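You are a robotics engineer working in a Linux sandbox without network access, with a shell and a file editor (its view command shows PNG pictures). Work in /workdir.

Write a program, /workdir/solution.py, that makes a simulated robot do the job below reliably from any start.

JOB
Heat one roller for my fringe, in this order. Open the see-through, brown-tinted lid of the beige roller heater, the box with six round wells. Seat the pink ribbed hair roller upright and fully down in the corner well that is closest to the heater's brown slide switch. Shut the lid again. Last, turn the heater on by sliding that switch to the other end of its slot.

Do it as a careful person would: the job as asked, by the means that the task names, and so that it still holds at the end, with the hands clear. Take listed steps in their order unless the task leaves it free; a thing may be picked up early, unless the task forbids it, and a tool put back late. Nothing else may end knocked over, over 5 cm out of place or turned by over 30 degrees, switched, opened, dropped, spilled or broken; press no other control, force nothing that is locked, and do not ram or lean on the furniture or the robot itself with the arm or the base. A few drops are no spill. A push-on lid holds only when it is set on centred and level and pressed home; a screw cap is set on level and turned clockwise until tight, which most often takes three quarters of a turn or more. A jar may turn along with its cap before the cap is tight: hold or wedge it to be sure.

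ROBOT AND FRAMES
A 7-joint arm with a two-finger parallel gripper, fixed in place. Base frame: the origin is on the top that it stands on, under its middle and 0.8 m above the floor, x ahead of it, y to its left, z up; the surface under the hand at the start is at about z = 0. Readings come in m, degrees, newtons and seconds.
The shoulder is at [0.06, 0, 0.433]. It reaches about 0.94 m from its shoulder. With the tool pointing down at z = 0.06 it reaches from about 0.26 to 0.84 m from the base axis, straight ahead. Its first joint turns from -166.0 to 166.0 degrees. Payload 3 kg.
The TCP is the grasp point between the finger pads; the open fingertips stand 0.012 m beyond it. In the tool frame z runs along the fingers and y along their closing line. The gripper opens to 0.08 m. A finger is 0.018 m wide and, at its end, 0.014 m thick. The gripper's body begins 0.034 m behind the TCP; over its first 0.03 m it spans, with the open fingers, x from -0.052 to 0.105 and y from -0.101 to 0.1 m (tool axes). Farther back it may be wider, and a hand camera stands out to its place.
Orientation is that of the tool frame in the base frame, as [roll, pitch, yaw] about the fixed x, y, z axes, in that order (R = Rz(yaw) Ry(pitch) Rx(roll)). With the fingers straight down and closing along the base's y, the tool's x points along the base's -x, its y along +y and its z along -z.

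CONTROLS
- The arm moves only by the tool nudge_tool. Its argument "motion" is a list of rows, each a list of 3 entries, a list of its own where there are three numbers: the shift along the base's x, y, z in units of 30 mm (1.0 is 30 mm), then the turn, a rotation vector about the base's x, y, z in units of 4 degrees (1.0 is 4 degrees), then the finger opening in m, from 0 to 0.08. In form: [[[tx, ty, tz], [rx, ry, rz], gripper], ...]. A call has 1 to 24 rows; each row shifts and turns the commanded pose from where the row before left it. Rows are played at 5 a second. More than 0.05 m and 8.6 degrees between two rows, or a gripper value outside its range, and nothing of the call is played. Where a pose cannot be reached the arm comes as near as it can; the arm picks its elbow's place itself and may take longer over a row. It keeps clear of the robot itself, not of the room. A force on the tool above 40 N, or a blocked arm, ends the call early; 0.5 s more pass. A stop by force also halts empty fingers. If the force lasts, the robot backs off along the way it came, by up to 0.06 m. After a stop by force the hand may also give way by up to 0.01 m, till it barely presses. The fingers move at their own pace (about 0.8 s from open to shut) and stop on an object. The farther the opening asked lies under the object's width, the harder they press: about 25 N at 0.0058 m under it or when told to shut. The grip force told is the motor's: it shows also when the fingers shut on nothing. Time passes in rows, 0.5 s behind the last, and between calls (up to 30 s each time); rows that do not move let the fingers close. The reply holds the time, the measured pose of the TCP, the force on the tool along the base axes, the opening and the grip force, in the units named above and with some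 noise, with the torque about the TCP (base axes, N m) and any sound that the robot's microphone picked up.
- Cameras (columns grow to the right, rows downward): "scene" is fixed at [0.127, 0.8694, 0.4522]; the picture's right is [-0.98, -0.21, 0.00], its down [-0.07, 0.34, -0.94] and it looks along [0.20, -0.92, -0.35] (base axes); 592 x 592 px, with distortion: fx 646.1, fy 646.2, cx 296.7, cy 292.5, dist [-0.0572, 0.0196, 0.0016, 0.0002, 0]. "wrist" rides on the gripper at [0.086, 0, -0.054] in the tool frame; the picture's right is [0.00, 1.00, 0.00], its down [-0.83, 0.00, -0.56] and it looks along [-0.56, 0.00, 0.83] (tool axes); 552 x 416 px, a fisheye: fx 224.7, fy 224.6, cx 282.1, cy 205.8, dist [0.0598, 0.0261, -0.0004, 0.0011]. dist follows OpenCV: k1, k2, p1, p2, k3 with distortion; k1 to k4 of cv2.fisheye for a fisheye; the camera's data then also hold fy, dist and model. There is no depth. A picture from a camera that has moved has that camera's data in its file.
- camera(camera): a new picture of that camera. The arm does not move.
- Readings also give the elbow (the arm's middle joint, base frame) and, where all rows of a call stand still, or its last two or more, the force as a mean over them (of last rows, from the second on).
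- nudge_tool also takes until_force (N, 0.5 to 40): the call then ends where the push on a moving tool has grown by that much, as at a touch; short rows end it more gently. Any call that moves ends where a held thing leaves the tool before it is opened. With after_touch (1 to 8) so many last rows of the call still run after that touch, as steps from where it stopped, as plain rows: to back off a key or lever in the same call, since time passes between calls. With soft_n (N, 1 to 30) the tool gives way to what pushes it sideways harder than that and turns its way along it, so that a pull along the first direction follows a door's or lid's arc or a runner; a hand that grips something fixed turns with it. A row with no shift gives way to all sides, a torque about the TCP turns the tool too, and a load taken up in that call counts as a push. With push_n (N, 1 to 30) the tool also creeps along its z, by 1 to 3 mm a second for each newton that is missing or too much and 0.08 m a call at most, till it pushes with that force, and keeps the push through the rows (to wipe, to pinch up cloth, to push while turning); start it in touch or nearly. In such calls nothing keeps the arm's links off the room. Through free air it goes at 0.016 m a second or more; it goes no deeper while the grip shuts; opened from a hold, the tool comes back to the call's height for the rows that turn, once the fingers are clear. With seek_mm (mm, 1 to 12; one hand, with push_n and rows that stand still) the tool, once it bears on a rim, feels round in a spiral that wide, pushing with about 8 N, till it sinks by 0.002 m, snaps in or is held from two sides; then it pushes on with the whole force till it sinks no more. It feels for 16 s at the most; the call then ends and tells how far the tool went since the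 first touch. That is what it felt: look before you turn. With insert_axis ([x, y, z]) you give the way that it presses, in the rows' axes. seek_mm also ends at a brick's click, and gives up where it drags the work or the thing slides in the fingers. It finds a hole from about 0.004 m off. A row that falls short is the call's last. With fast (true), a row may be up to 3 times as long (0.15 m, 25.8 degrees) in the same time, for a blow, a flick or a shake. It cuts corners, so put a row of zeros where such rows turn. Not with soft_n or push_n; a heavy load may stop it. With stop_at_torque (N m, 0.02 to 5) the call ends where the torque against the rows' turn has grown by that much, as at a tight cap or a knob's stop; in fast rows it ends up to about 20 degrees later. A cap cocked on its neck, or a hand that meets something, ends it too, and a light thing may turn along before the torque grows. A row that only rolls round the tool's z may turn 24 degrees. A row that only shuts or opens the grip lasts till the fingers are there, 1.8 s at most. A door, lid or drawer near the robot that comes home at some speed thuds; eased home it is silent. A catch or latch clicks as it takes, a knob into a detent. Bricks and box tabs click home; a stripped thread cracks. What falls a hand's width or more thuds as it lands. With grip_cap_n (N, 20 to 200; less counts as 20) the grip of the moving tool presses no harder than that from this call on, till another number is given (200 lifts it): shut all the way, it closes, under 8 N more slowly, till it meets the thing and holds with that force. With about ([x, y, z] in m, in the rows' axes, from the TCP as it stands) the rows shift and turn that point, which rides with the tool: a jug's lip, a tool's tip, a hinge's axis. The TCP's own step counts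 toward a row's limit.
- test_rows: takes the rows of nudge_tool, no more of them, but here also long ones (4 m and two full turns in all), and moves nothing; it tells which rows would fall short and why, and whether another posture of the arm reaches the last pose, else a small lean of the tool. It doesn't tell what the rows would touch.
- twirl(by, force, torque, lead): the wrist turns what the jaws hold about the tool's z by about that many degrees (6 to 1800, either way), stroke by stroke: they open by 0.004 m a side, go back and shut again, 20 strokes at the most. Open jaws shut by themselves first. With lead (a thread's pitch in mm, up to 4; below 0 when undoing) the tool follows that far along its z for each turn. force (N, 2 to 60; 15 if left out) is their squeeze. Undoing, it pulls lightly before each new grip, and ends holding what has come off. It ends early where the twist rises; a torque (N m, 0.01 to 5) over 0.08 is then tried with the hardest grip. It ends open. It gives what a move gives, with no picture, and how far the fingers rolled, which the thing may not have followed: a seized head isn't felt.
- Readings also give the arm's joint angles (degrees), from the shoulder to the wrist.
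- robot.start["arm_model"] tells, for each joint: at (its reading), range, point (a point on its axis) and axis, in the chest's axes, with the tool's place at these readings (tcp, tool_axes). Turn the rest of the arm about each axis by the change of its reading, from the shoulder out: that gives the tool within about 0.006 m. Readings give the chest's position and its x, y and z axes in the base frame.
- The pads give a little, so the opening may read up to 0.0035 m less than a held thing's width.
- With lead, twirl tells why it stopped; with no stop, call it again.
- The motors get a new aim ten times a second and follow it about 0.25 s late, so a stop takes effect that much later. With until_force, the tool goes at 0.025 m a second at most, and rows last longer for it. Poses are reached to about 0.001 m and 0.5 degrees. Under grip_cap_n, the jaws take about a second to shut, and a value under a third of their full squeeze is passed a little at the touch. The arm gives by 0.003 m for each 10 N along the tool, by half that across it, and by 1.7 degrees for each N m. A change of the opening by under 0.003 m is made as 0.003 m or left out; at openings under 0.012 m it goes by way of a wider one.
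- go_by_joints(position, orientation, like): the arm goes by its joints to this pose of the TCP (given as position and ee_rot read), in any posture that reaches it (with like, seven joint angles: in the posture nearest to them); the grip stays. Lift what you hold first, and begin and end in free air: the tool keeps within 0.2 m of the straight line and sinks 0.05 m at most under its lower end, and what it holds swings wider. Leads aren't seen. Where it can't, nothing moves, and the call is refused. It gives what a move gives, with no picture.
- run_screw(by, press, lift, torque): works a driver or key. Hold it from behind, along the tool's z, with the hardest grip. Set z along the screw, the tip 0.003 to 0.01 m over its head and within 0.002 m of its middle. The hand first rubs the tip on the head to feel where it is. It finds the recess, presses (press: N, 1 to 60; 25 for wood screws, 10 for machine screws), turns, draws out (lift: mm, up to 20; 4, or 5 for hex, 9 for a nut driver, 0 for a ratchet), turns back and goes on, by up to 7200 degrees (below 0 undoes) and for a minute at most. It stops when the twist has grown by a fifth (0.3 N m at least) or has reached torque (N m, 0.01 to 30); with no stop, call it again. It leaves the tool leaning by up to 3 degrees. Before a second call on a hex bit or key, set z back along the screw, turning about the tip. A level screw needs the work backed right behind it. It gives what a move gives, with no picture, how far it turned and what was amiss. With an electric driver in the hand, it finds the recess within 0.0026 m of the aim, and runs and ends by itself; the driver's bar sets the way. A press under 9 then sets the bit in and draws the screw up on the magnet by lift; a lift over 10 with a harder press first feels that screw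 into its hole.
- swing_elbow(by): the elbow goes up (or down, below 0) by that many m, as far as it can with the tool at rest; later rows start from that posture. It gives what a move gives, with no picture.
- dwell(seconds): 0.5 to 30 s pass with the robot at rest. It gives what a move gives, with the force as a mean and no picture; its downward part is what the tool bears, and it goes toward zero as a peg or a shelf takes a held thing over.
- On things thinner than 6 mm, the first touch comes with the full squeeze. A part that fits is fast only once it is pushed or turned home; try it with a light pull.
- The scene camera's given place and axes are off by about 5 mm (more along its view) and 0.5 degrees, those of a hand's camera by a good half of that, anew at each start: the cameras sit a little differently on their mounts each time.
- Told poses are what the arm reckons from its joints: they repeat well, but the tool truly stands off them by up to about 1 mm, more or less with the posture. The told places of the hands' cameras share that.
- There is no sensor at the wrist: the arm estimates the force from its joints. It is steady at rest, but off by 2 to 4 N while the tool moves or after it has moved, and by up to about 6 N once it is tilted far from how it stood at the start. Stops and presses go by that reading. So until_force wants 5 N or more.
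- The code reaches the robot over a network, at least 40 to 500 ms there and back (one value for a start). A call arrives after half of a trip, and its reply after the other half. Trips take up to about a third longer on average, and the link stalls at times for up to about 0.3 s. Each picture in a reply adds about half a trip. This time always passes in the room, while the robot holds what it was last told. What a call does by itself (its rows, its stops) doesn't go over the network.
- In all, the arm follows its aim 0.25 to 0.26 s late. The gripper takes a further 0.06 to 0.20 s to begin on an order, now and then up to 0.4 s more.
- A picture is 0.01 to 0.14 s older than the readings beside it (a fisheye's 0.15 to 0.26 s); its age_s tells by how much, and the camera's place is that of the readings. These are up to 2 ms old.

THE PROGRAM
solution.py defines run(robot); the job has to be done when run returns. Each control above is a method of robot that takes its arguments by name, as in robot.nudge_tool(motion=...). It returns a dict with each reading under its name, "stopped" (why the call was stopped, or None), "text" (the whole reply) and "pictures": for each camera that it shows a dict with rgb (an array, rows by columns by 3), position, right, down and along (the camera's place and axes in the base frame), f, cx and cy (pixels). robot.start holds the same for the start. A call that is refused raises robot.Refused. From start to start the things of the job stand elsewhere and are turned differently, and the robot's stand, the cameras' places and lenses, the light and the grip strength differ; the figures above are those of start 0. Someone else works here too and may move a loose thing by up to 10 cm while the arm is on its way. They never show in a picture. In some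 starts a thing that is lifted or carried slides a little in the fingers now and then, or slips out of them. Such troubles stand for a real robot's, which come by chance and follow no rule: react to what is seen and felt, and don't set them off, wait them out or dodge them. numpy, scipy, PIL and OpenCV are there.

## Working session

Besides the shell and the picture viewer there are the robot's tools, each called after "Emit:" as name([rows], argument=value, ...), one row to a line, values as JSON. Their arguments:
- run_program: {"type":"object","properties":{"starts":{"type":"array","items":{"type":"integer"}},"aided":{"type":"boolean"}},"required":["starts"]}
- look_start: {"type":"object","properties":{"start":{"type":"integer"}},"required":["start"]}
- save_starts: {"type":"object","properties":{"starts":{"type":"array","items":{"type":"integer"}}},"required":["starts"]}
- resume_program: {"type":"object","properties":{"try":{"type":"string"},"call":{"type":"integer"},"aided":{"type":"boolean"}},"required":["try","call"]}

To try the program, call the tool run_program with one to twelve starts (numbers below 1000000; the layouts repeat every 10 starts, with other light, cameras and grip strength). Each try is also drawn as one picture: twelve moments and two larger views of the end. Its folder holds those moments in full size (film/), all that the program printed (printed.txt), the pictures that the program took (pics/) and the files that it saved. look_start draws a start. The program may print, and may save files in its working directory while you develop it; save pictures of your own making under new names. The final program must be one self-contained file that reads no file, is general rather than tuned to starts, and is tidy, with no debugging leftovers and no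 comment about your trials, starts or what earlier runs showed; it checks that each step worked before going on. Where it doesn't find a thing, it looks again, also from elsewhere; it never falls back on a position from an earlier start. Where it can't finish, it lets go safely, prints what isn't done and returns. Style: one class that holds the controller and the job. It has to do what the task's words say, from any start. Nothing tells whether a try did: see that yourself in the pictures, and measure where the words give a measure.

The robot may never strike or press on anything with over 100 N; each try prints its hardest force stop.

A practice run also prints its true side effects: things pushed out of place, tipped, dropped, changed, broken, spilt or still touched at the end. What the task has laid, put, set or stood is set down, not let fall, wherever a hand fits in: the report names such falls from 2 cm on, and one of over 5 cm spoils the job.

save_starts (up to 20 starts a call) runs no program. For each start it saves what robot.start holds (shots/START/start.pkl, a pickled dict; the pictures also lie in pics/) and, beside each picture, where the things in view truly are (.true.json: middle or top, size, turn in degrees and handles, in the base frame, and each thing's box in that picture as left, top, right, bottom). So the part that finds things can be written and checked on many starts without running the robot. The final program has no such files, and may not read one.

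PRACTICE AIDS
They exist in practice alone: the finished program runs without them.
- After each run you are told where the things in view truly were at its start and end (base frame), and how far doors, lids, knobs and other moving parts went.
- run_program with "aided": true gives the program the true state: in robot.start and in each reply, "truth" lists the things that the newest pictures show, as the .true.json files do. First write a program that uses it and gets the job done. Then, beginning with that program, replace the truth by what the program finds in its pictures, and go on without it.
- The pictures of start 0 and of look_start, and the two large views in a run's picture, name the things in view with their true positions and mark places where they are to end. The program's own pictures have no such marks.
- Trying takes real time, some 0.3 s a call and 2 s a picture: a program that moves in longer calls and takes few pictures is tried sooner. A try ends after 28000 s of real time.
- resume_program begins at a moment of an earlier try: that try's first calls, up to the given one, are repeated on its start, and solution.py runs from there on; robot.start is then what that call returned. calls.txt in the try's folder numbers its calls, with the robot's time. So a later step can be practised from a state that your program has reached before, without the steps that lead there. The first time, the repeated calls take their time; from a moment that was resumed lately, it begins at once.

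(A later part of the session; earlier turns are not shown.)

Emit:
run_program(starts=[3100,3211,3322,3433,3544,3655,3766,3877,3988,4099,4205,4313])

```text
start 3100: the program ran to its end; ended at 228 s after 145 calls; force stops 0; side effects: none; picture: runs/021_start3100/film.png
truly, at the start (base frame, m): roller heater lid middle [0.425, 0.183, 0.097], turned to -0.0 degrees (shut 0.0, open 100.0); pink hair roller middle [0.341, 0.398, 0.035], turned -92.0 degrees; front right roller well top [0.36, 0.161, 0.03], turned -135.0 degrees; roller heater switch middle [0.326, 0.206, 0.062], slid to 0.0 (shut 0.0, open 0.018); hot roller heater plug middle [0.546, 0.02, 0.24], turned -135.0 degrees; toothbrush charger plug middle [0.58, 0.054, 0.24], turned -135.0 degrees; small spray bottle trigger middle [0.328, -0.089, 0.18], turned to -0.0 degrees (shut 0.0, open 20.0); hot roller heater cord middle [0.421, 0.039, 0.031]; hot roller heater middle [0.412, 0.196, 0.028], turned -135.0 degrees; small spray bottle middle [0.315, -0.117, 0.112], turned -115.0 degrees; toothbrush head middle [0.508, 0.418, 0.193], turned -135.0 degrees; toothbrush charger cord middle [0.665, 0.269, 0.025]; toothbrush button middle [0.498, 0.428, 0.104], slid to -0.0 (shut 0.0, open 0.002); electric toothbrush middle [0.509, 0.417, 0.084], turned -135.0 degrees; hand mirror middle [0.206, 0.218, 0.006], turned -93.0 degrees
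truly, at the end (base frame, m): roller heater lid middle [0.424, 0.182, 0.097], turned to -0.0 degrees (shut 0.0, open 100.0); pink hair roller middle [0.359, 0.159, 0.065], turned -120.0 degrees; front right roller well top [0.359, 0.16, 0.03], turned -135.0 degrees; roller heater switch middle [0.312, 0.192, 0.062], slid to 0.018 (shut 0.0, open 0.018); hot roller heater middle [0.41, 0.196, 0.028], turned -135.0 degrees; toothbrush head middle [0.508, 0.418, 0.193], turned -135.0 degrees; hand mirror middle [0.206, 0.218, 0.006], turned -93.0 degrees; toothbrush button middle [0.498, 0.428, 0.104], slid to -0.0 (shut 0.0, open 0.002); hot roller heater cord middle [0.421, 0.039, 0.031]; electric toothbrush middle [0.509, 0.417, 0.084], turned -135.0 degrees; hot roller heater plug middle [0.546, 0.02, 0.24], turned -135.0 degrees; lid middle [0.424, 0.46, 0.048], turned -125.0 degrees; toothbrush charger plug middle [0.58, 0.054, 0.24], turned -135.0 degrees; body butter jar middle [0.424, 0.46, 0.025], turned -125.0 degrees; toothbrush charger cord middle [0.665, 0.269, 0.025]; small spray bottle middle [0.315, -0.117, 0.112], turned -115.0 degrees
truly, parts that move: roller heater lid turns from 0 (shut) to 100 (open) degrees: -0 at the start, -0 to 100 on the way, -0 at the end; roller heater switch slides from 0 (shut) to 18 (open) mm: 0 at the start, 0 to 18 on the way, 18 at the end; small spray bottle trigger turns from 0 (shut) to 20 (open) degrees: -0 at the start, -0 to -0 on the way, -0 at the end; toothbrush button slides from 0 (shut) to 2 (open) mm: -0 at the start, -0 to -0 on the way, -0 at the end; cleaner start key slides from 0 (shut) to 2 (open) mm: -0 at the start, -0 to -0 on the way, -0 at the end; jewelry cleaner lid turns from 0 (shut)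 to 104 (open) degrees: -0 at the start, -0 to -0 on the way, -0 at the end
Done: the roller is in its well, the lid is shut and the heater is on.

start 3211: the program ran to its end; ended at 235 s after 154 calls; force stops 0; side effects: none; picture: runs/021_start3211/film.png
truly, at the start (base frame, m): roller heater lid middle [0.425, 0.183, 0.097], turned to -0.0 degrees (shut 0.0, open 100.0); pink hair roller middle [0.373, 0.367, 0.035], turned 137.0 degrees; front right roller well top [0.36, 0.161, 0.03], turned -135.0 degrees; roller heater switch middle [0.326, 0.206, 0.062], slid to 0.0 (shut 0.0, open 0.018); hot roller heater plug middle [0.546, 0.02, 0.24], turned -135.0 degrees; small spray bottle trigger middle [0.328, -0.089, 0.18], turned to -0.0 degrees (shut 0.0, open 20.0); toothbrush charger plug middle [0.58, 0.054, 0.24], turned -135.0 degrees; small spray bottle middle [0.315, -0.117, 0.112], turned -115.0 degrees; hot roller heater cord middle [0.421, 0.039, 0.031]
truly, at the end (base frame, m): roller heater lid middle [0.424, 0.183, 0.097], turned to -0.0 degrees (shut 0.0, open 100.0); pink hair roller middle [0.359, 0.159, 0.065], turned 168.0 degrees; front right roller well top [0.359, 0.16, 0.03], turned -134.0 degrees; roller heater switch middle [0.312, 0.192, 0.062], slid to 0.018 (shut 0.0, open 0.018); hot roller heater middle [0.41, 0.196, 0.028], turned -134.0 degrees; toothbrush head middle [0.508, 0.418, 0.193], turned -135.0 degrees; hand mirror middle [0.206, 0.218, 0.006], turned -93.0 degrees; toothbrush button middle [0.498, 0.428, 0.104], slid to -0.0 (shut 0.0, open 0.002); hot roller heater cord middle [0.421, 0.039, 0.031]; electric toothbrush middle [0.509, 0.417, 0.084], turned -135.0 degrees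; lid middle [0.424, 0.46, 0.048], turned -125.0 degrees; toothbrush charger plug middle [0.58, 0.054, 0.24], turned -135.0 degrees; body butter jar middle [0.424, 0.46, 0.025], turned -125.0 degrees; small spray bottle trigger middle [0.328, -0.089, 0.18], turned to -0.0 degrees (shut 0.0, open 20.0); toothbrush charger cord middle [0.665, 0.269, 0.025]; small spray bottle middle [0.315, -0.117, 0.112], turned -115.0 degrees
truly, parts that move: roller heater lid turns from 0 (shut) to 100 (open) degrees: -0 at the start, -0 to 100 on the way, -0 at the end; roller heater switch slides from 0 (shut) to 18 (open) mm: 0 at the start, 0 to 18 on the way, 18 at the end; small spray bottle trigger turns from 0 (shut) to 20 (open) degrees: -0 at the start, -0 to -0 on the way, -0 at the end; toothbrush button slides from 0 (shut) to 2 (open) mm: -0 at the start, -0 to -0 on the way, -0 at the end; cleaner start key slides from 0 (shut) to 2 (open) mm: -0 at the start, -0 to -0 on the way, -0 at the end; jewelry cleaner lid turns from 0 (shut) to 104 (open) degrees: -0 at the start, -0 to -0 on the way, -0 at the end
Done: the roller is in its well, the lid is shut and the heater is on.

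start 3322: the program ran to its end; ended at 210 s after 137 calls; force stops 0; side effects: none; picture: runs/021_start3322/film.png
truly, at the start (base frame, m): roller heater lid middle [0.39, 0.218, 0.097], turned to -0.0 degrees (shut 0.0, open 100.0); pink hair roller middle [0.295, 0.383, 0.035], turned -81.0 degrees; front right roller well top [0.325, 0.196, 0.03], turned -135.0 degrees; roller heater switch middle [0.291, 0.241, 0.062], slid to 0.0 (shut 0.0, open 0.018); toothbrush head middle [0.473, 0.454, 0.193], turned -135.0 degrees; hot roller heater middle [0.376, 0.232, 0.028], turned -135.0 degrees; toothbrush button middle [0.463, 0.463, 0.104], slid to -0.0 (shut 0.0, open 0.002); hot roller heater plug middle [0.51, 0.056, 0.24], turned -135.0 degrees; hand mirror middle [0.171, 0.253, 0.006], turned -93.0 degrees; toothbrush charger plug middle [0.544, 0.089, 0.24], turned -135.0 degrees; lid middle [0.389, 0.495, 0.048], turned -125.0 degrees; electric toothbrush middle [0.474, 0.453, 0.084], turned -135.0 degrees; small spray bottle trigger middle [0.292, -0.053, 0.18], turned to -0.0 degrees (shut 0.0, open 20.0); body butter jar middle [0.389, 0.495, 0.025], turned -125.0 degrees; hot roller heater cord middle [0.386, 0.074, 0.031]
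truly, at the end (base frame, m): roller heater lid middle [0.388, 0.218, 0.097], turned to -0.0 degrees (shut 0.0, open 100.0); pink hair roller middle [0.324, 0.195, 0.065], turned -112.0 degrees; front right roller well top [0.323, 0.195, 0.03], turned -134.0 degrees; roller heater switch middle [0.276, 0.227, 0.062], slid to 0.018 (shut 0.0, open 0.018); hot roller heater middle [0.375, 0.231, 0.028], turned -134.0 degrees; toothbrush head middle [0.473, 0.454, 0.193], turned -135.0 degrees; hand mirror middle [0.171, 0.253, 0.006], turned -93.0 degrees; toothbrush button middle [0.463, 0.463, 0.104], slid to -0.0 (shut 0.0, open 0.002); hot roller heater cord middle [0.386, 0.074, 0.031]; electric toothbrush middle [0.474, 0.453, 0.084], turned -135.0 degrees; lid middle [0.389, 0.495, 0.048], turned -125.0 degrees; hot roller heater plug middle [0.51, 0.056, 0.24], turned -135.0 degrees; toothbrush charger plug middle [0.544, 0.089, 0.24], turned -135.0 degrees; body butter jar middle [0.389, 0.495, 0.025], turned -125.0 degrees; small spray bottle trigger middle [0.292, -0.053, 0.18], turned to -0.0 degrees (shut 0.0, open 20.0); toothbrush charger cord middle [0.629, 0.304, 0.025]
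truly, parts that move: roller heater lid turns from 0 (shut) to 100 (open) degrees: -0 at the start, -0 to 100 on the way, -0 at the end; roller heater switch slides from 0 (shut) to 18 (open) mm: 0 at the start, 0 to 18 on the way, 18 at the end; toothbrush button slides from 0 (shut) to 2 (open) mm: -0 at the start, -0 to -0 on the way, -0 at the end; small spray bottle trigger turns from 0 (shut) to 20 (open) degrees: -0 at the start, -0 to -0 on the way, -0 at the end; cleaner start key slides from 0 (shut) to 2 (open) mm: -0 at the start, -0 to -0 on the way, -0 at the end; jewelry cleaner lid turns from 0 (shut) to 104 (open) degrees: -0 at the start, -0 to -0 on the way, -0 at the end
Done: the roller is in its well, the lid is shut and the heater is on.

start 3433: the program ran to its end; ended at 219 s after 149 calls; force stops 0; side effects: none; picture: runs/021_start3433/film.png
truly, at the start (base frame, m): roller heater lid middle [0.39, 0.218, 0.097], turned to -0.0 degrees (shut 0.0, open 100.0); pink hair roller middle [0.327, 0.448, 0.035], turned 111.0 degrees; roller heater switch middle [0.291, 0.241, 0.062], slid to 0.0 (shut 0.0, open 0.018); hot roller heater plug middle [0.51, 0.056, 0.24], turned -135.0 degrees; toothbrush charger plug middle [0.544, 0.089, 0.24], turned -135.0 degrees; toothbrush head middle [0.473, 0.454, 0.193], turned -135.0 degrees; small spray bottle trigger middle [0.292, -0.053, 0.18], turned to -0.0 degrees (shut 0.0, open 20.0); hot roller heater middle [0.376, 0.232, 0.028], turned -135.0 degrees; toothbrush button middle [0.463, 0.463, 0.104], slid to -0.0 (shut 0.0, open 0.002); hot roller heater cord middle [0.386, 0.074, 0.031]; hand mirror middle [0.171, 0.253, 0.006], turned -93.0 degrees; electric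 toothbrush middle [0.474, 0.453, 0.084], turned -135.0 degrees
truly, at the end (base frame, m): roller heater lid middle [0.39, 0.218, 0.097], turned to -0.0 degrees (shut 0.0, open 100.0); pink hair roller middle [0.325, 0.196, 0.065], turned -117.0 degrees; roller heater switch middle [0.278, 0.228, 0.062], slid to 0.018 (shut 0.0, open 0.018); hot roller heater middle [0.376, 0.231, 0.028], turned -135.0 degrees; toothbrush head middle [0.473, 0.454, 0.193], turned -135.0 degrees; hand mirror middle [0.171, 0.253, 0.006], turned -93.0 degrees; toothbrush button middle [0.463, 0.463, 0.104], slid to -0.0 (shut 0.0, open 0.002); hot roller heater cord middle [0.386, 0.074, 0.031]; electric toothbrush middle [0.474, 0.453, 0.084], turned -135.0 degrees; lid middle [0.389, 0.495, 0.048], turned -125.0 degrees; hot roller heater plug middle [0.51, 0.056, 0.24], turned -135.0 degrees; toothbrush charger plug middle [0.544, 0.089, 0.24], turned -135.0 degrees; body butter jar middle [0.389, 0.495, 0.025], turned -125.0 degrees; toothbrush charger cord middle [0.629, 0.304, 0.025]; small spray bottle middle [0.279, -0.081, 0.112], turned -115.0 degrees; toothbrush charger middle [0.615, 0.389, 0.017], turned -135.0 degrees
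truly, parts that move: roller heater lid turns from 0 (shut) to 100 (open) degrees: -0 at the start, -0 to 100 on the way, -0 at the end; roller heater switch slides from 0 (shut) to 18 (open) mm: 0 at the start, 0 to 18 on the way, 18 at the end; small spray bottle trigger turns from 0 (shut) to 20 (open) degrees: -0 at the start, -0 to -0 on the way, -0 at the end; toothbrush button slides from 0 (shut) to 2 (open) mm: -0 at the start, -0 to -0 on the way, -0 at the end; cleaner start key slides from 0 (shut) to 2 (open) mm: -0 at the start, -0 to -0 on the way, -0 at the end; jewelry cleaner lid turns from 0 (shut) to 104 (open) degrees: -0 at the start, -0 to -0 on the way, -0 at the end; top right drawer slides from 0 (shut) to 410 (open) mm: 0 at the start, 0 to 0 on the way, 0 at the end
Done: the roller is in its well, the lid is shut and the heater is on.

start 3544: the program ran to its end; ended at 229 s after 155 calls; force stops 0; side effects: none; picture: runs/021_start3544/film.png
truly, at the start (base frame, m): roller heater lid middle [0.425, 0.254, 0.097], turned to -0.0 degrees (shut 0.0, open 100.0); pink hair roller middle [0.366, 0.595, 0.035], turned -99.0 degrees; front right roller well top [0.36, 0.231, 0.03], turned -135.0 degrees; roller heater switch middle [0.326, 0.277, 0.062], slid to 0.0 (shut 0.0, open 0.018); hot roller heater plug middle [0.546, 0.091, 0.24], turned -135.0 degrees; toothbrush charger plug middle [0.58, 0.125, 0.24], turned -135.0 degrees; small spray bottle trigger middle [0.328, -0.018, 0.18], turned to -0.0 degrees (shut 0.0, open 20.0); toothbrush head middle [0.508, 0.489, 0.193], turned -135.0 degrees; hot roller heater middle [0.412, 0.267, 0.028], turned -135.0 degrees; hand mirror middle [0.206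, 0.288, 0.006], turned -93.0 degrees; hot roller heater cord middle [0.421, 0.11, 0.031]; small spray bottle middle [0.315, -0.046, 0.112], turned -115.0 degrees
truly, at the end (base frame, m): roller heater lid middle [0.424, 0.253, 0.097], turned to -0.0 degrees (shut 0.0, open 100.0); pink hair roller middle [0.359, 0.229, 0.065], turned -97.0 degrees; roller heater switch middle [0.312, 0.262, 0.062], slid to 0.018 (shut 0.0, open 0.018); hot roller heater middle [0.411, 0.266, 0.028], turned -135.0 degrees; toothbrush head middle [0.508, 0.489, 0.193], turned -135.0 degrees; hand mirror middle [0.206, 0.288, 0.006], turned -93.0 degrees; toothbrush button middle [0.498, 0.499, 0.104], slid to -0.0 (shut 0.0, open 0.002); hot roller heater cord middle [0.421, 0.11, 0.031]; electric toothbrush middle [0.509, 0.488, 0.084], turned -135.0 degrees; lid middle [0.424, 0.53, 0.048], turned -125.0 degrees; hot roller heater plug middle [0.546, 0.091, 0.24], turned -135.0 degrees; body butter jar middle [0.424, 0.53, 0.025], turned -125.0 degrees; small spray bottle trigger middle [0.328, -0.018, 0.18], turned to -0.0 degrees (shut 0.0, open 20.0); toothbrush charger cord middle [0.665, 0.34, 0.025]; small spray bottle middle [0.315, -0.046, 0.112], turned -115.0 degrees; toothbrush charger middle [0.65, 0.424, 0.017], turned -135.0 degrees
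truly, parts that move: roller heater lid turns from 0 (shut) to 100 (open) degrees: -0 at the start, -0 to 100 on the way, -0 at the end; roller heater switch slides from 0 (shut) to 18 (open) mm: 0 at the start, 0 to 18 on the way, 18 at the end; small spray bottle trigger turns from 0 (shut) to 20 (open) degrees: -0 at the start, -0 to -0 on the way, -0 at the end; toothbrush button slides from 0 (shut) to 2 (open) mm: -0 at the start, -0 to -0 on the way, -0 at the end; cleaner start key slides from 0 (shut) to 2 (open) mm: -0 at the start, -0 to -0 on the way, -0 at the end; jewelry cleaner lid turns from 0 (shut) to 104 (open) degrees: -0 at the start, -0 to -0 on the way, -0 at the end
Done: the roller is in its well, the lid is shut and the heater is on.

start 3655: the program ran to its end; ended at 232 s after 158 calls; force stops 0; side effects: none; picture: runs/021_start3655/film.png
truly, at the start (base frame, m): roller heater lid middle [0.39, 0.218, 0.097], turned to -0.0 degrees (shut 0.0, open 100.0); pink hair roller middle [0.34, 0.569, 0.035], turned 61.0 degrees; front right roller well top [0.325, 0.196, 0.03], turned -135.0 degrees; roller heater switch middle [0.291, 0.241, 0.062], slid to 0.0 (shut 0.0, open 0.018); toothbrush head middle [0.473, 0.454, 0.193], turned -135.0 degrees; lid middle [0.389, 0.495, 0.048], turned -125.0 degrees
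truly, at the end (base frame, m): roller heater lid middle [0.389, 0.218, 0.097], turned to -0.0 degrees (shut 0.0, open 100.0); pink hair roller middle [0.323, 0.195, 0.065], turned 61.0 degrees; front right roller well top [0.323, 0.195, 0.03], turned -135.0 degrees; roller heater switch middle [0.276, 0.227, 0.062], slid to 0.018 (shut 0.0, open 0.018); hot roller heater middle [0.375, 0.231, 0.028], turned -135.0 degrees; toothbrush head middle [0.473, 0.454, 0.193], turned -135.0 degrees; hand mirror middle [0.171, 0.253, 0.006], turned -93.0 degrees; toothbrush button middle [0.463, 0.463, 0.104], slid to -0.0 (shut 0.0, open 0.002); hot roller heater cord middle [0.386, 0.074, 0.031]; electric toothbrush middle [0.474, 0.453, 0.084], turned -135.0 degrees; lid middle [0.389, 0.495, 0.048], turned -125.0 degrees; hot roller heater plug middle [0.51, 0.056, 0.24], turned -135.0 degrees; toothbrush charger plug middle [0.544, 0.089, 0.24], turned -135.0 degrees; body butter jar middle [0.389, 0.495, 0.025], turned -125.0 degrees; toothbrush charger cord middle [0.629, 0.304, 0.025]; small spray bottle middle [0.279, -0.081, 0.112], turned -115.0 degrees
truly, parts that move: roller heater lid turns from 0 (shut) to 100 (open) degrees: -0 at the start, -0 to 100 on the way, -0 at the end; roller heater switch slides from 0 (shut) to 18 (open) mm: 0 at the start, 0 to 18 on the way, 18 at the end; small spray bottle trigger turns from 0 (shut) to 20 (open) degrees: -0 at the start, -0 to -0 on the way, -0 at the end; toothbrush button slides from 0 (shut) to 2 (open) mm: -0 at the start, -0 to -0 on the way, -0 at the end; cleaner start key slides from 0 (shut) to 2 (open) mm: -0 at the start, -0 to -0 on the way, -0 at the end; jewelry cleaner lid turns from 0 (shut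) to 104 (open) degrees: -0 at the start, -0 to -0 on the way, -0 at the end; top right drawer slides from 0 (shut) to 410 (open) mm: 0 at the start, 0 to 0 on the way, 0 at the end
Done: the roller is in its well, the lid is shut and the heater is on.

start 3766: the program ran to its end; ended at 214 s after 149 calls; force stops 0; side effects: none; picture: runs/021_start3766/film.png
truly, at the start (base frame, m): roller heater lid middle [0.425, 0.183, 0.097], turned to -0.0 degrees (shut 0.0, open 100.0); pink hair roller middle [0.312, 0.357, 0.035], turned -108.0 degrees; front right roller well top [0.36, 0.161, 0.03], turned -135.0 degrees; roller heater switch middle [0.326, 0.206, 0.062], slid to 0.0 (shut 0.0, open 0.018); toothbrush head middle [0.508, 0.418, 0.193], turned -135.0 degrees; toothbrush button middle [0.498, 0.428, 0.104], slid to -0.0 (shut 0.0, open 0.002); lid middle [0.424, 0.46, 0.048], turned -125.0 degrees; electric toothbrush middle [0.509, 0.417, 0.084], turned -135.0 degrees; body butter jar middle [0.424, 0.46, 0.025], turned -125.0 degrees; hot roller heater middle [0.412, 0.196, 0.028], turned -135.0 degrees; hand mirror middle [0.206, 0.218, 0.006], turned -93.0 degrees; toothbrush charger plug middle [0.58, 0.054, 0.24], turned -135.0 degrees; hot roller heater plug middle [0.546, 0.02, 0.24], turned -135.0 degrees
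truly, at the end (base frame, m): roller heater lid middle [0.424, 0.183, 0.097], turned to -0.0 degrees (shut 0.0, open 100.0); pink hair roller middle [0.359, 0.161, 0.065], turned -122.0 degrees; front right roller well top [0.359, 0.16, 0.03], turned -135.0 degrees; roller heater switch middle [0.312, 0.192, 0.062], slid to 0.018 (shut 0.0, open 0.018); hot roller heater middle [0.41, 0.196, 0.028], turned -135.0 degrees; toothbrush head middle [0.508, 0.418, 0.193], turned -135.0 degrees; hand mirror middle [0.206, 0.218, 0.006], turned -93.0 degrees; toothbrush button middle [0.498, 0.428, 0.104], slid to -0.0 (shut 0.0, open 0.002); hot roller heater cord middle [0.421, 0.039, 0.031]; electric toothbrush middle [0.509, 0.417, 0.084], turned -135.0 degrees; hot roller heater plug middle [0.546, 0.02, 0.24], turned -135.0 degrees; lid middle [0.424, 0.46, 0.048], turned -125.0 degrees; body butter jar middle [0.424, 0.46, 0.025], turned -125.0 degrees; small spray bottle trigger middle [0.328, -0.089, 0.18], turned to -0.0 degrees (shut 0.0, open 20.0); toothbrush charger cord middle [0.665, 0.269, 0.025]; small spray bottle middle [0.315, -0.117, 0.112], turned -115.0 degrees
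truly, parts that move: roller heater lid turns from 0 (shut) to 100 (open) degrees: -0 at the start, -0 to 100 on the way, -0 at the end; roller heater switch slides from 0 (shut) to 18 (open) mm: 0 at the start, 0 to 18 on the way, 18 at the end; toothbrush button slides from 0 (shut) to 2 (open) mm: -0 at the start, -0 to -0 on the way, -0 at the end; small spray bottle trigger turns from 0 (shut) to 20 (open) degrees: -0 at the start, -0 to -0 on the way, -0 at the end; cleaner start key slides from 0 (shut) to 2 (open) mm: -0 at the start, -0 to -0 on the way, -0 at the end; jewelry cleaner lid turns from 0 (shut) to 104 (open) degrees: -0 at the start, -0 to -0 on the way, -0 at the end
Done: the roller is in its well, the lid is shut and the heater is on.

start 3877: the program ran to its end; ended at 267 s after 163 calls; force stops 0; side effects: none; picture: runs/021_start3877/film.png
truly, at the start (base frame, m): roller heater lid middle [0.39, 0.218, 0.097], turned to -0.0 degrees (shut 0.0, open 100.0); pink hair roller middle [0.336, 0.559, 0.035], turned 37.0 degrees; front right roller well top [0.325, 0.196, 0.03], turned -135.0 degrees; roller heater switch middle [0.291, 0.241, 0.062], slid to 0.0 (shut 0.0, open 0.018); small spray bottle trigger middle [0.292, -0.053, 0.18], turned to -0.0 degrees (shut 0.0, open 20.0); hot roller heater plug middle [0.51, 0.056, 0.24], turned -135.0 degrees; toothbrush charger plug middle [0.544, 0.089, 0.24], turned -135.0 degrees; small spray bottle middle [0.279, -0.081, 0.112], turned -115.0 degrees; hot roller heater cord middle [0.386, 0.074, 0.031]; hot roller heater middle [0.376, 0.232, 0.028], turned -135.0 degrees
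truly, at the end (base frame, m): roller heater lid middle [0.389, 0.218, 0.097], turned to -0.0 degrees (shut 0.0, open 100.0); pink hair roller middle [0.324, 0.194, 0.065], turned 54.0 degrees; front right roller well top [0.324, 0.195, 0.03], turned -134.0 degrees; roller heater switch middle [0.277, 0.227, 0.062], slid to 0.018 (shut 0.0, open 0.018); hot roller heater middle [0.375, 0.231, 0.028], turned -134.0 degrees; toothbrush head middle [0.473, 0.454, 0.193], turned -135.0 degrees; hand mirror middle [0.171, 0.253, 0.006], turned -93.0 degrees; toothbrush button middle [0.463, 0.463, 0.104], slid to -0.0 (shut 0.0, open 0.002); hot roller heater cord middle [0.386, 0.074, 0.031]; electric toothbrush middle [0.474, 0.453, 0.084], turned -135.0 degrees; lid middle [0.389, 0.495, 0.048], turned -125.0 degrees; hot roller heater plug middle [0.51, 0.056, 0.24], turned -135.0 degrees; body butter jar middle [0.389, 0.495, 0.025], turned -125.0 degrees; small spray bottle trigger middle [0.292, -0.053, 0.18], turned to -0.0 degrees (shut 0.0, open 20.0); toothbrush charger cord middle [0.629, 0.304, 0.025]; small spray bottle middle [0.279, -0.081, 0.112], turned -115.0 degrees
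truly, parts that move: roller heater lid turns from 0 (shut) to 100 (open) degrees: -0 at the start, -0 to 100 on the way, -0 at the end; roller heater switch slides from 0 (shut) to 18 (open) mm: 0 at the start, 0 to 18 on the way, 18 at the end; small spray bottle trigger turns from 0 (shut) to 20 (open) degrees: -0 at the start, -0 to -0 on the way, -0 at the end; toothbrush button slides from 0 (shut) to 2 (open) mm: -0 at the start, -0 to -0 on the way, -0 at the end; cleaner start key slides from 0 (shut) to 2 (open) mm: -0 at the start, -0 to -0 on the way, -0 at the end; jewelry cleaner lid turns from 0 (shut) to 104 (open) degrees: -0 at the start, -0 to -0 on the way, -0 at the end
Done: the roller is in its well, the lid is shut and the heater is on.

start 3988: the program ran to its end; ended at 259 s after 150 calls; force stops 0; side effects: none; picture: runs/021_start3988/film.png
truly, at the start (base frame, m): roller heater lid middle [0.425, 0.183, 0.097], turned to -0.0 degrees (shut 0.0, open 100.0); pink hair roller middle [0.334, 0.342, 0.035], turned -50.0 degrees; front right roller well top [0.36, 0.161, 0.03], turned -135.0 degrees; roller heater switch middle [0.326, 0.206, 0.062], slid to 0.0 (shut 0.0, open 0.018); small spray bottle trigger middle [0.328, -0.089, 0.18], turned to -0.0 degrees (shut 0.0, open 20.0); hot roller heater plug middle [0.546, 0.02, 0.24], turned -135.0 degrees; small spray bottle middle [0.315, -0.117, 0.112], turned -115.0 degrees; toothbrush charger plug middle [0.58, 0.054, 0.24], turned -135.0 degrees; hot roller heater cord middle [0.421, 0.039, 0.031]
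truly, at the end (base frame, m): roller heater lid middle [0.424, 0.182, 0.097], turned to -0.0 degrees (shut 0.0, open 100.0); pink hair roller middle [0.359, 0.159, 0.065], turned -52.0 degrees; front right roller well top [0.359, 0.159, 0.03], turned -135.0 degrees; roller heater switch middle [0.312, 0.192, 0.062], slid to 0.018 (shut 0.0, open 0.018); hot roller heater middle [0.411, 0.195, 0.028], turned -135.0 degrees; toothbrush head middle [0.508, 0.418, 0.193], turned -135.0 degrees; hand mirror middle [0.206, 0.218, 0.006], turned -93.0 degrees; toothbrush button middle [0.498, 0.428, 0.104], slid to -0.0 (shut 0.0, open 0.002); hot roller heater cord middle [0.421, 0.039, 0.031]; electric toothbrush middle [0.509, 0.417, 0.084], turned -135.0 degrees; hot roller heater plug middle [0.546, 0.02, 0.24], turned -135.0 degrees; lid middle [0.424, 0.46, 0.048], turned -125.0 degrees; toothbrush charger plug middle [0.58, 0.054, 0.24], turned -135.0 degrees; body butter jar middle [0.424, 0.46, 0.025], turned -125.0 degrees; small spray bottle trigger middle [0.328, -0.089, 0.18], turned to -0.0 degrees (shut 0.0, open 20.0); toothbrush charger cord middle [0.665, 0.269, 0.025]
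truly, parts that move: roller heater lid turns from 0 (shut) to 100 (open) degrees: -0 at the start, -0 to 100 on the way, -0 at the end; roller heater switch slides from 0 (shut) to 18 (open) mm: 0 at the start, 0 to 18 on the way, 18 at the end; small spray bottle trigger turns from 0 (shut) to 20 (open) degrees: -0 at the start, -0 to -0 on the way, -0 at the end; toothbrush button slides from 0 (shut) to 2 (open) mm: -0 at the start, -0 to -0 on the way, -0 at the end; cleaner start key slides from 0 (shut) to 2 (open) mm: -0 at the start, -0 to -0 on the way, -0 at the end; jewelry cleaner lid turns from 0 (shut) to 104 (open) degrees: -0 at the start, -0 to -0 on the way, -0 at the end
Done: the roller is in its well, the lid is shut and the heater is on.

start 4099: the program ran to its end; ended at 229 s after 151 calls; force stops 0; side effects: none; picture: runs/021_start4099/film.png
truly, at the start (base frame, m): roller heater lid middle [0.425, 0.183, 0.097], turned to -0.0 degrees (shut 0.0, open 100.0); pink hair roller middle [0.297, 0.396, 0.035], turned 75.0 degrees; front right roller well top [0.36, 0.161, 0.03], turned -135.0 degrees; roller heater switch middle [0.326, 0.206, 0.062], slid to 0.0 (shut 0.0, open 0.018); toothbrush charger plug middle [0.58, 0.054, 0.24], turned -135.0 degrees; hot roller heater plug middle [0.546, 0.02, 0.24], turned -135.0 degrees; toothbrush head middle [0.508, 0.418, 0.193], turned -135.0 degrees; hot roller heater middle [0.412, 0.196, 0.028], turned -135.0 degrees; toothbrush button middle [0.498, 0.428, 0.104], slid to -0.0 (shut 0.0, open 0.002); electric toothbrush middle [0.509, 0.417, 0.084], turned -135.0 degrees; hot roller heater cord middle [0.421, 0.039, 0.031]; small spray bottle trigger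 middle [0.328, -0.089, 0.18], turned to -0.0 degrees (shut 0.0, open 20.0); lid middle [0.424, 0.46, 0.048], turned -125.0 degrees; toothbrush charger cord middle [0.665, 0.269, 0.025]; body butter jar middle [0.424, 0.46, 0.025], turned -125.0 degrees; hand mirror middle [0.206, 0.218, 0.006], turned -93.0 degrees
truly, at the end (base frame, m): roller heater lid middle [0.424, 0.182, 0.097], turned to -0.0 degrees (shut 0.0, open 100.0); pink hair roller middle [0.358, 0.159, 0.065], turned 45.0 degrees; front right roller well top [0.358, 0.159, 0.03], turned -135.0 degrees; roller heater switch middle [0.312, 0.192, 0.062], slid to 0.018 (shut 0.0, open 0.018); hot roller heater middle [0.41, 0.195, 0.028], turned -135.0 degrees; toothbrush head middle [0.508, 0.418, 0.193], turned -135.0 degrees; hand mirror middle [0.206, 0.218, 0.006], turned -93.0 degrees; toothbrush button middle [0.498, 0.428, 0.104], slid to -0.0 (shut 0.0, open 0.002); hot roller heater cord middle [0.421, 0.039, 0.031]; electric toothbrush middle [0.509, 0.417, 0.084], turned -135.0 degrees; hot roller heater plug middle [0.546, 0.02, 0.24], turned -135.0 degrees; lid middle [0.424, 0.46, 0.048], turned -125.0 degrees; toothbrush charger plug middle [0.58, 0.054, 0.24], turned -135.0 degrees; body butter jar middle [0.424, 0.46, 0.025], turned -125.0 degrees; small spray bottle trigger middle [0.328, -0.089, 0.18], turned to -0.0 degrees (shut 0.0, open 20.0); toothbrush charger cord middle [0.665, 0.269, 0.025]
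truly, parts that move: roller heater lid turns from 0 (shut) to 100 (open) degrees: -0 at the start, -0 to 100 on the way, -0 at the end; roller heater switch slides from 0 (shut) to 18 (open) mm: 0 at the start, 0 to 18 on the way, 18 at the end; toothbrush button slides from 0 (shut) to 2 (open) mm: -0 at the start, -0 to -0 on the way, -0 at the end; small spray bottle trigger turns from 0 (shut) to 20 (open) degrees: -0 at the start, -0 to -0 on the way, -0 at the end; cleaner start key slides from 0 (shut) to 2 (open) mm: -0 at the start, -0 to -0 on the way, -0 at the end; jewelry cleaner lid turns from 0 (shut) to 104 (open) degrees: -0 at the start, -0 to -0 on the way, -0 at the end
Done: the roller is in its well, the lid is shut and the heater is on.

start 4205: the program ran to its end; ended at 231 s after 158 calls; force stops 0; side effects: none; picture: runs/021_start4205/film.png
truly, at the start (base frame, m): roller heater lid middle [0.39, 0.218, 0.097], turned to -0.0 degrees (shut 0.0, open 100.0); pink hair roller middle [0.34, 0.569, 0.035], turned 61.0 degrees; front right roller well top [0.325, 0.196, 0.03], turned -135.0 degrees; roller heater switch middle [0.291, 0.241, 0.062], slid to 0.0 (shut 0.0, open 0.018); hot roller heater plug middle [0.51, 0.056, 0.24], turned -135.0 degrees; toothbrush charger plug middle [0.544, 0.089, 0.24], turned -135.0 degrees; small spray bottle trigger middle [0.292, -0.053, 0.18], turned to -0.0 degrees (shut 0.0, open 20.0); small spray bottle middle [0.279, -0.081, 0.112], turned -115.0 degrees; hot roller heater cord middle [0.386, 0.074, 0.031]
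truly, at the end (base frame, m): roller heater lid middle [0.389, 0.218, 0.097], turned to -0.0 degrees (shut 0.0, open 100.0); pink hair roller middle [0.325, 0.196, 0.065], turned 61.0 degrees; front right roller well top [0.324, 0.195, 0.03], turned -135.0 degrees; roller heater switch middle [0.277, 0.227, 0.062], slid to 0.018 (shut 0.0, open 0.018); hot roller heater middle [0.376, 0.231, 0.028], turned -135.0 degrees; toothbrush head middle [0.473, 0.454, 0.193], turned -135.0 degrees; hand mirror middle [0.171, 0.253, 0.006], turned -93.0 degrees; toothbrush button middle [0.463, 0.463, 0.104], slid to -0.0 (shut 0.0, open 0.002); hot roller heater cord middle [0.386, 0.074, 0.031]; electric toothbrush middle [0.474, 0.453, 0.084], turned -135.0 degrees; lid middle [0.389, 0.495, 0.048], turned -125.0 degrees; hot roller heater plug middle [0.51, 0.056, 0.24], turned -135.0 degrees; toothbrush charger plug middle [0.544, 0.089, 0.24], turned -135.0 degrees; body butter jar middle [0.389, 0.495, 0.025], turned -125.0 degrees; toothbrush charger cord middle [0.629, 0.304, 0.025]; small spray bottle middle [0.279, -0.081, 0.112], turned -115.0 degrees
truly, parts that move: roller heater lid turns from 0 (shut) to 100 (open) degrees: -0 at the start, -0 to 100 on the way, -0 at the end; roller heater switch slides from 0 (shut) to 18 (open) mm: 0 at the start, 0 to 18 on the way, 18 at the end; small spray bottle trigger turns from 0 (shut) to 20 (open) degrees: -0 at the start, -0 to -0 on the way, -0 at the end; toothbrush button slides from 0 (shut) to 2 (open) mm: -0 at the start, -0 to -0 on the way, -0 at the end; cleaner start key slides from 0 (shut) to 2 (open) mm: -0 at the start, -0 to -0 on the way, -0 at the end; jewelry cleaner lid turns from 0 (shut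) to 104 (open) degrees: -0 at the start, -0 to -0 on the way, -0 at the end; top right drawer slides from 0 (shut) to 410 (open) mm: 0 at the start, 0 to 0 on the way, 0 at the end
Done: the roller is in its well, the lid is shut and the heater is on.

start 4313: the program ran to its end; ended at 252 s after 145 calls; force stops 0; side effects: none; picture: runs/021_start4313/film.png
truly, at the start (base frame, m): roller heater lid middle [0.39, 0.218, 0.097], turned to -0.0 degrees (shut 0.0, open 100.0); pink hair roller middle [0.327, 0.448, 0.035], turned 110.0 degrees; roller heater switch middle [0.291, 0.241, 0.062], slid to 0.0 (shut 0.0, open 0.018); toothbrush head middle [0.473, 0.454, 0.193], turned -135.0 degrees; toothbrush button middle [0.463, 0.463, 0.104], slid to -0.0 (shut 0.0, open 0.002); lid middle [0.389, 0.495, 0.048], turned -125.0 degrees; electric toothbrush middle [0.474, 0.453, 0.084], turned -135.0 degrees; body butter jar middle [0.389, 0.495, 0.025], turned -125.0 degrees; hot roller heater middle [0.377, 0.232, 0.028], turned -135.0 degrees; hand mirror middle [0.171, 0.253, 0.006], turned -93.0 degrees; toothbrush charger plug middle [0.544, 0.089, 0.24], turned -135.0 degrees
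truly, at the end (base frame, m): roller heater lid middle [0.389, 0.217, 0.097], turned to -0.0 degrees (shut 0.0, open 100.0); pink hair roller middle [0.323, 0.194, 0.065], turned -116.0 degrees; roller heater switch middle [0.277, 0.226, 0.062], slid to 0.018 (shut 0.0, open 0.018); hot roller heater middle [0.375, 0.23, 0.028], turned -134.0 degrees; toothbrush head middle [0.473, 0.454, 0.193], turned -135.0 degrees; hand mirror middle [0.171, 0.253, 0.006], turned -93.0 degrees; toothbrush button middle [0.463, 0.463, 0.104], slid to -0.0 (shut 0.0, open 0.002); hot roller heater cord middle [0.386, 0.074, 0.031]; electric toothbrush middle [0.474, 0.453, 0.084], turned -135.0 degrees; hot roller heater plug middle [0.51, 0.055, 0.24], turned -135.0 degrees; lid middle [0.389, 0.495, 0.048], turned -125.0 degrees; toothbrush charger plug middle [0.544, 0.089, 0.24], turned -135.0 degrees; body butter jar middle [0.389, 0.495, 0.025], turned -125.0 degrees; small spray bottle trigger middle [0.292, -0.054, 0.18], turned to -0.0 degrees (shut 0.0, open 20.0); toothbrush charger cord middle [0.63, 0.304, 0.025]; small spray bottle middle [0.279, -0.081, 0.112], turned -115.0 degrees
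truly, parts that move: roller heater lid turns from 0 (shut) to 100 (open) degrees: -0 at the start, -0 to 100 on the way, -0 at the end; roller heater switch slides from 0 (shut) to 18 (open) mm: 0 at the start, 0 to 18 on the way, 18 at the end; toothbrush button slides from 0 (shut) to 2 (open) mm: -0 at the start, -0 to -0 on the way, -0 at the end; small spray bottle trigger turns from 0 (shut) to 20 (open) degrees: -0 at the start, -0 to -0 on the way, -0 at the end; cleaner start key slides from 0 (shut) to 2 (open) mm: -0 at the start, -0 to -0 on the way, -0 at the end; jewelry cleaner lid turns from 0 (shut) to 104 (open) degrees: -0 at the start, -0 to -0 on the way, -0 at the end
Done: the roller is in its well, the lid is shut and the heater is on.
```

```bash
cd /workdir; md5sum solution.py job.py; wc -l solution.py; ls runs | tail -15; ls runs/021_* | head -40
```

```text
9143b3686af5d9341687fb7149e442ff  solution.py
9143b3686af5d9341687fb7149e442ff  job.py
1431 solution.py
020_start66
020_start68
020_start69
021_start3100
021_start3211
021_start3322
021_start3433
021_start3544
021_start3655
021_start3766
021_start3877
021_start3988
021_start4099
021_start4205
021_start4313
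runs/021_start3100:
calls.txt
film
film.png
pics
printed.txt
solution.py

runs/021_start3211:
calls.txt
film
film.png
pics
printed.txt
solution.py

runs/021_start3322:
calls.txt
film
film.png
pics
printed.txt
solution.py

runs/021_start3433:
calls.txt
film
film.png
pics
printed.txt
solution.py

runs/021_start3544:
calls.txt
film
film.png
pics
printed.txt
solution.py
```

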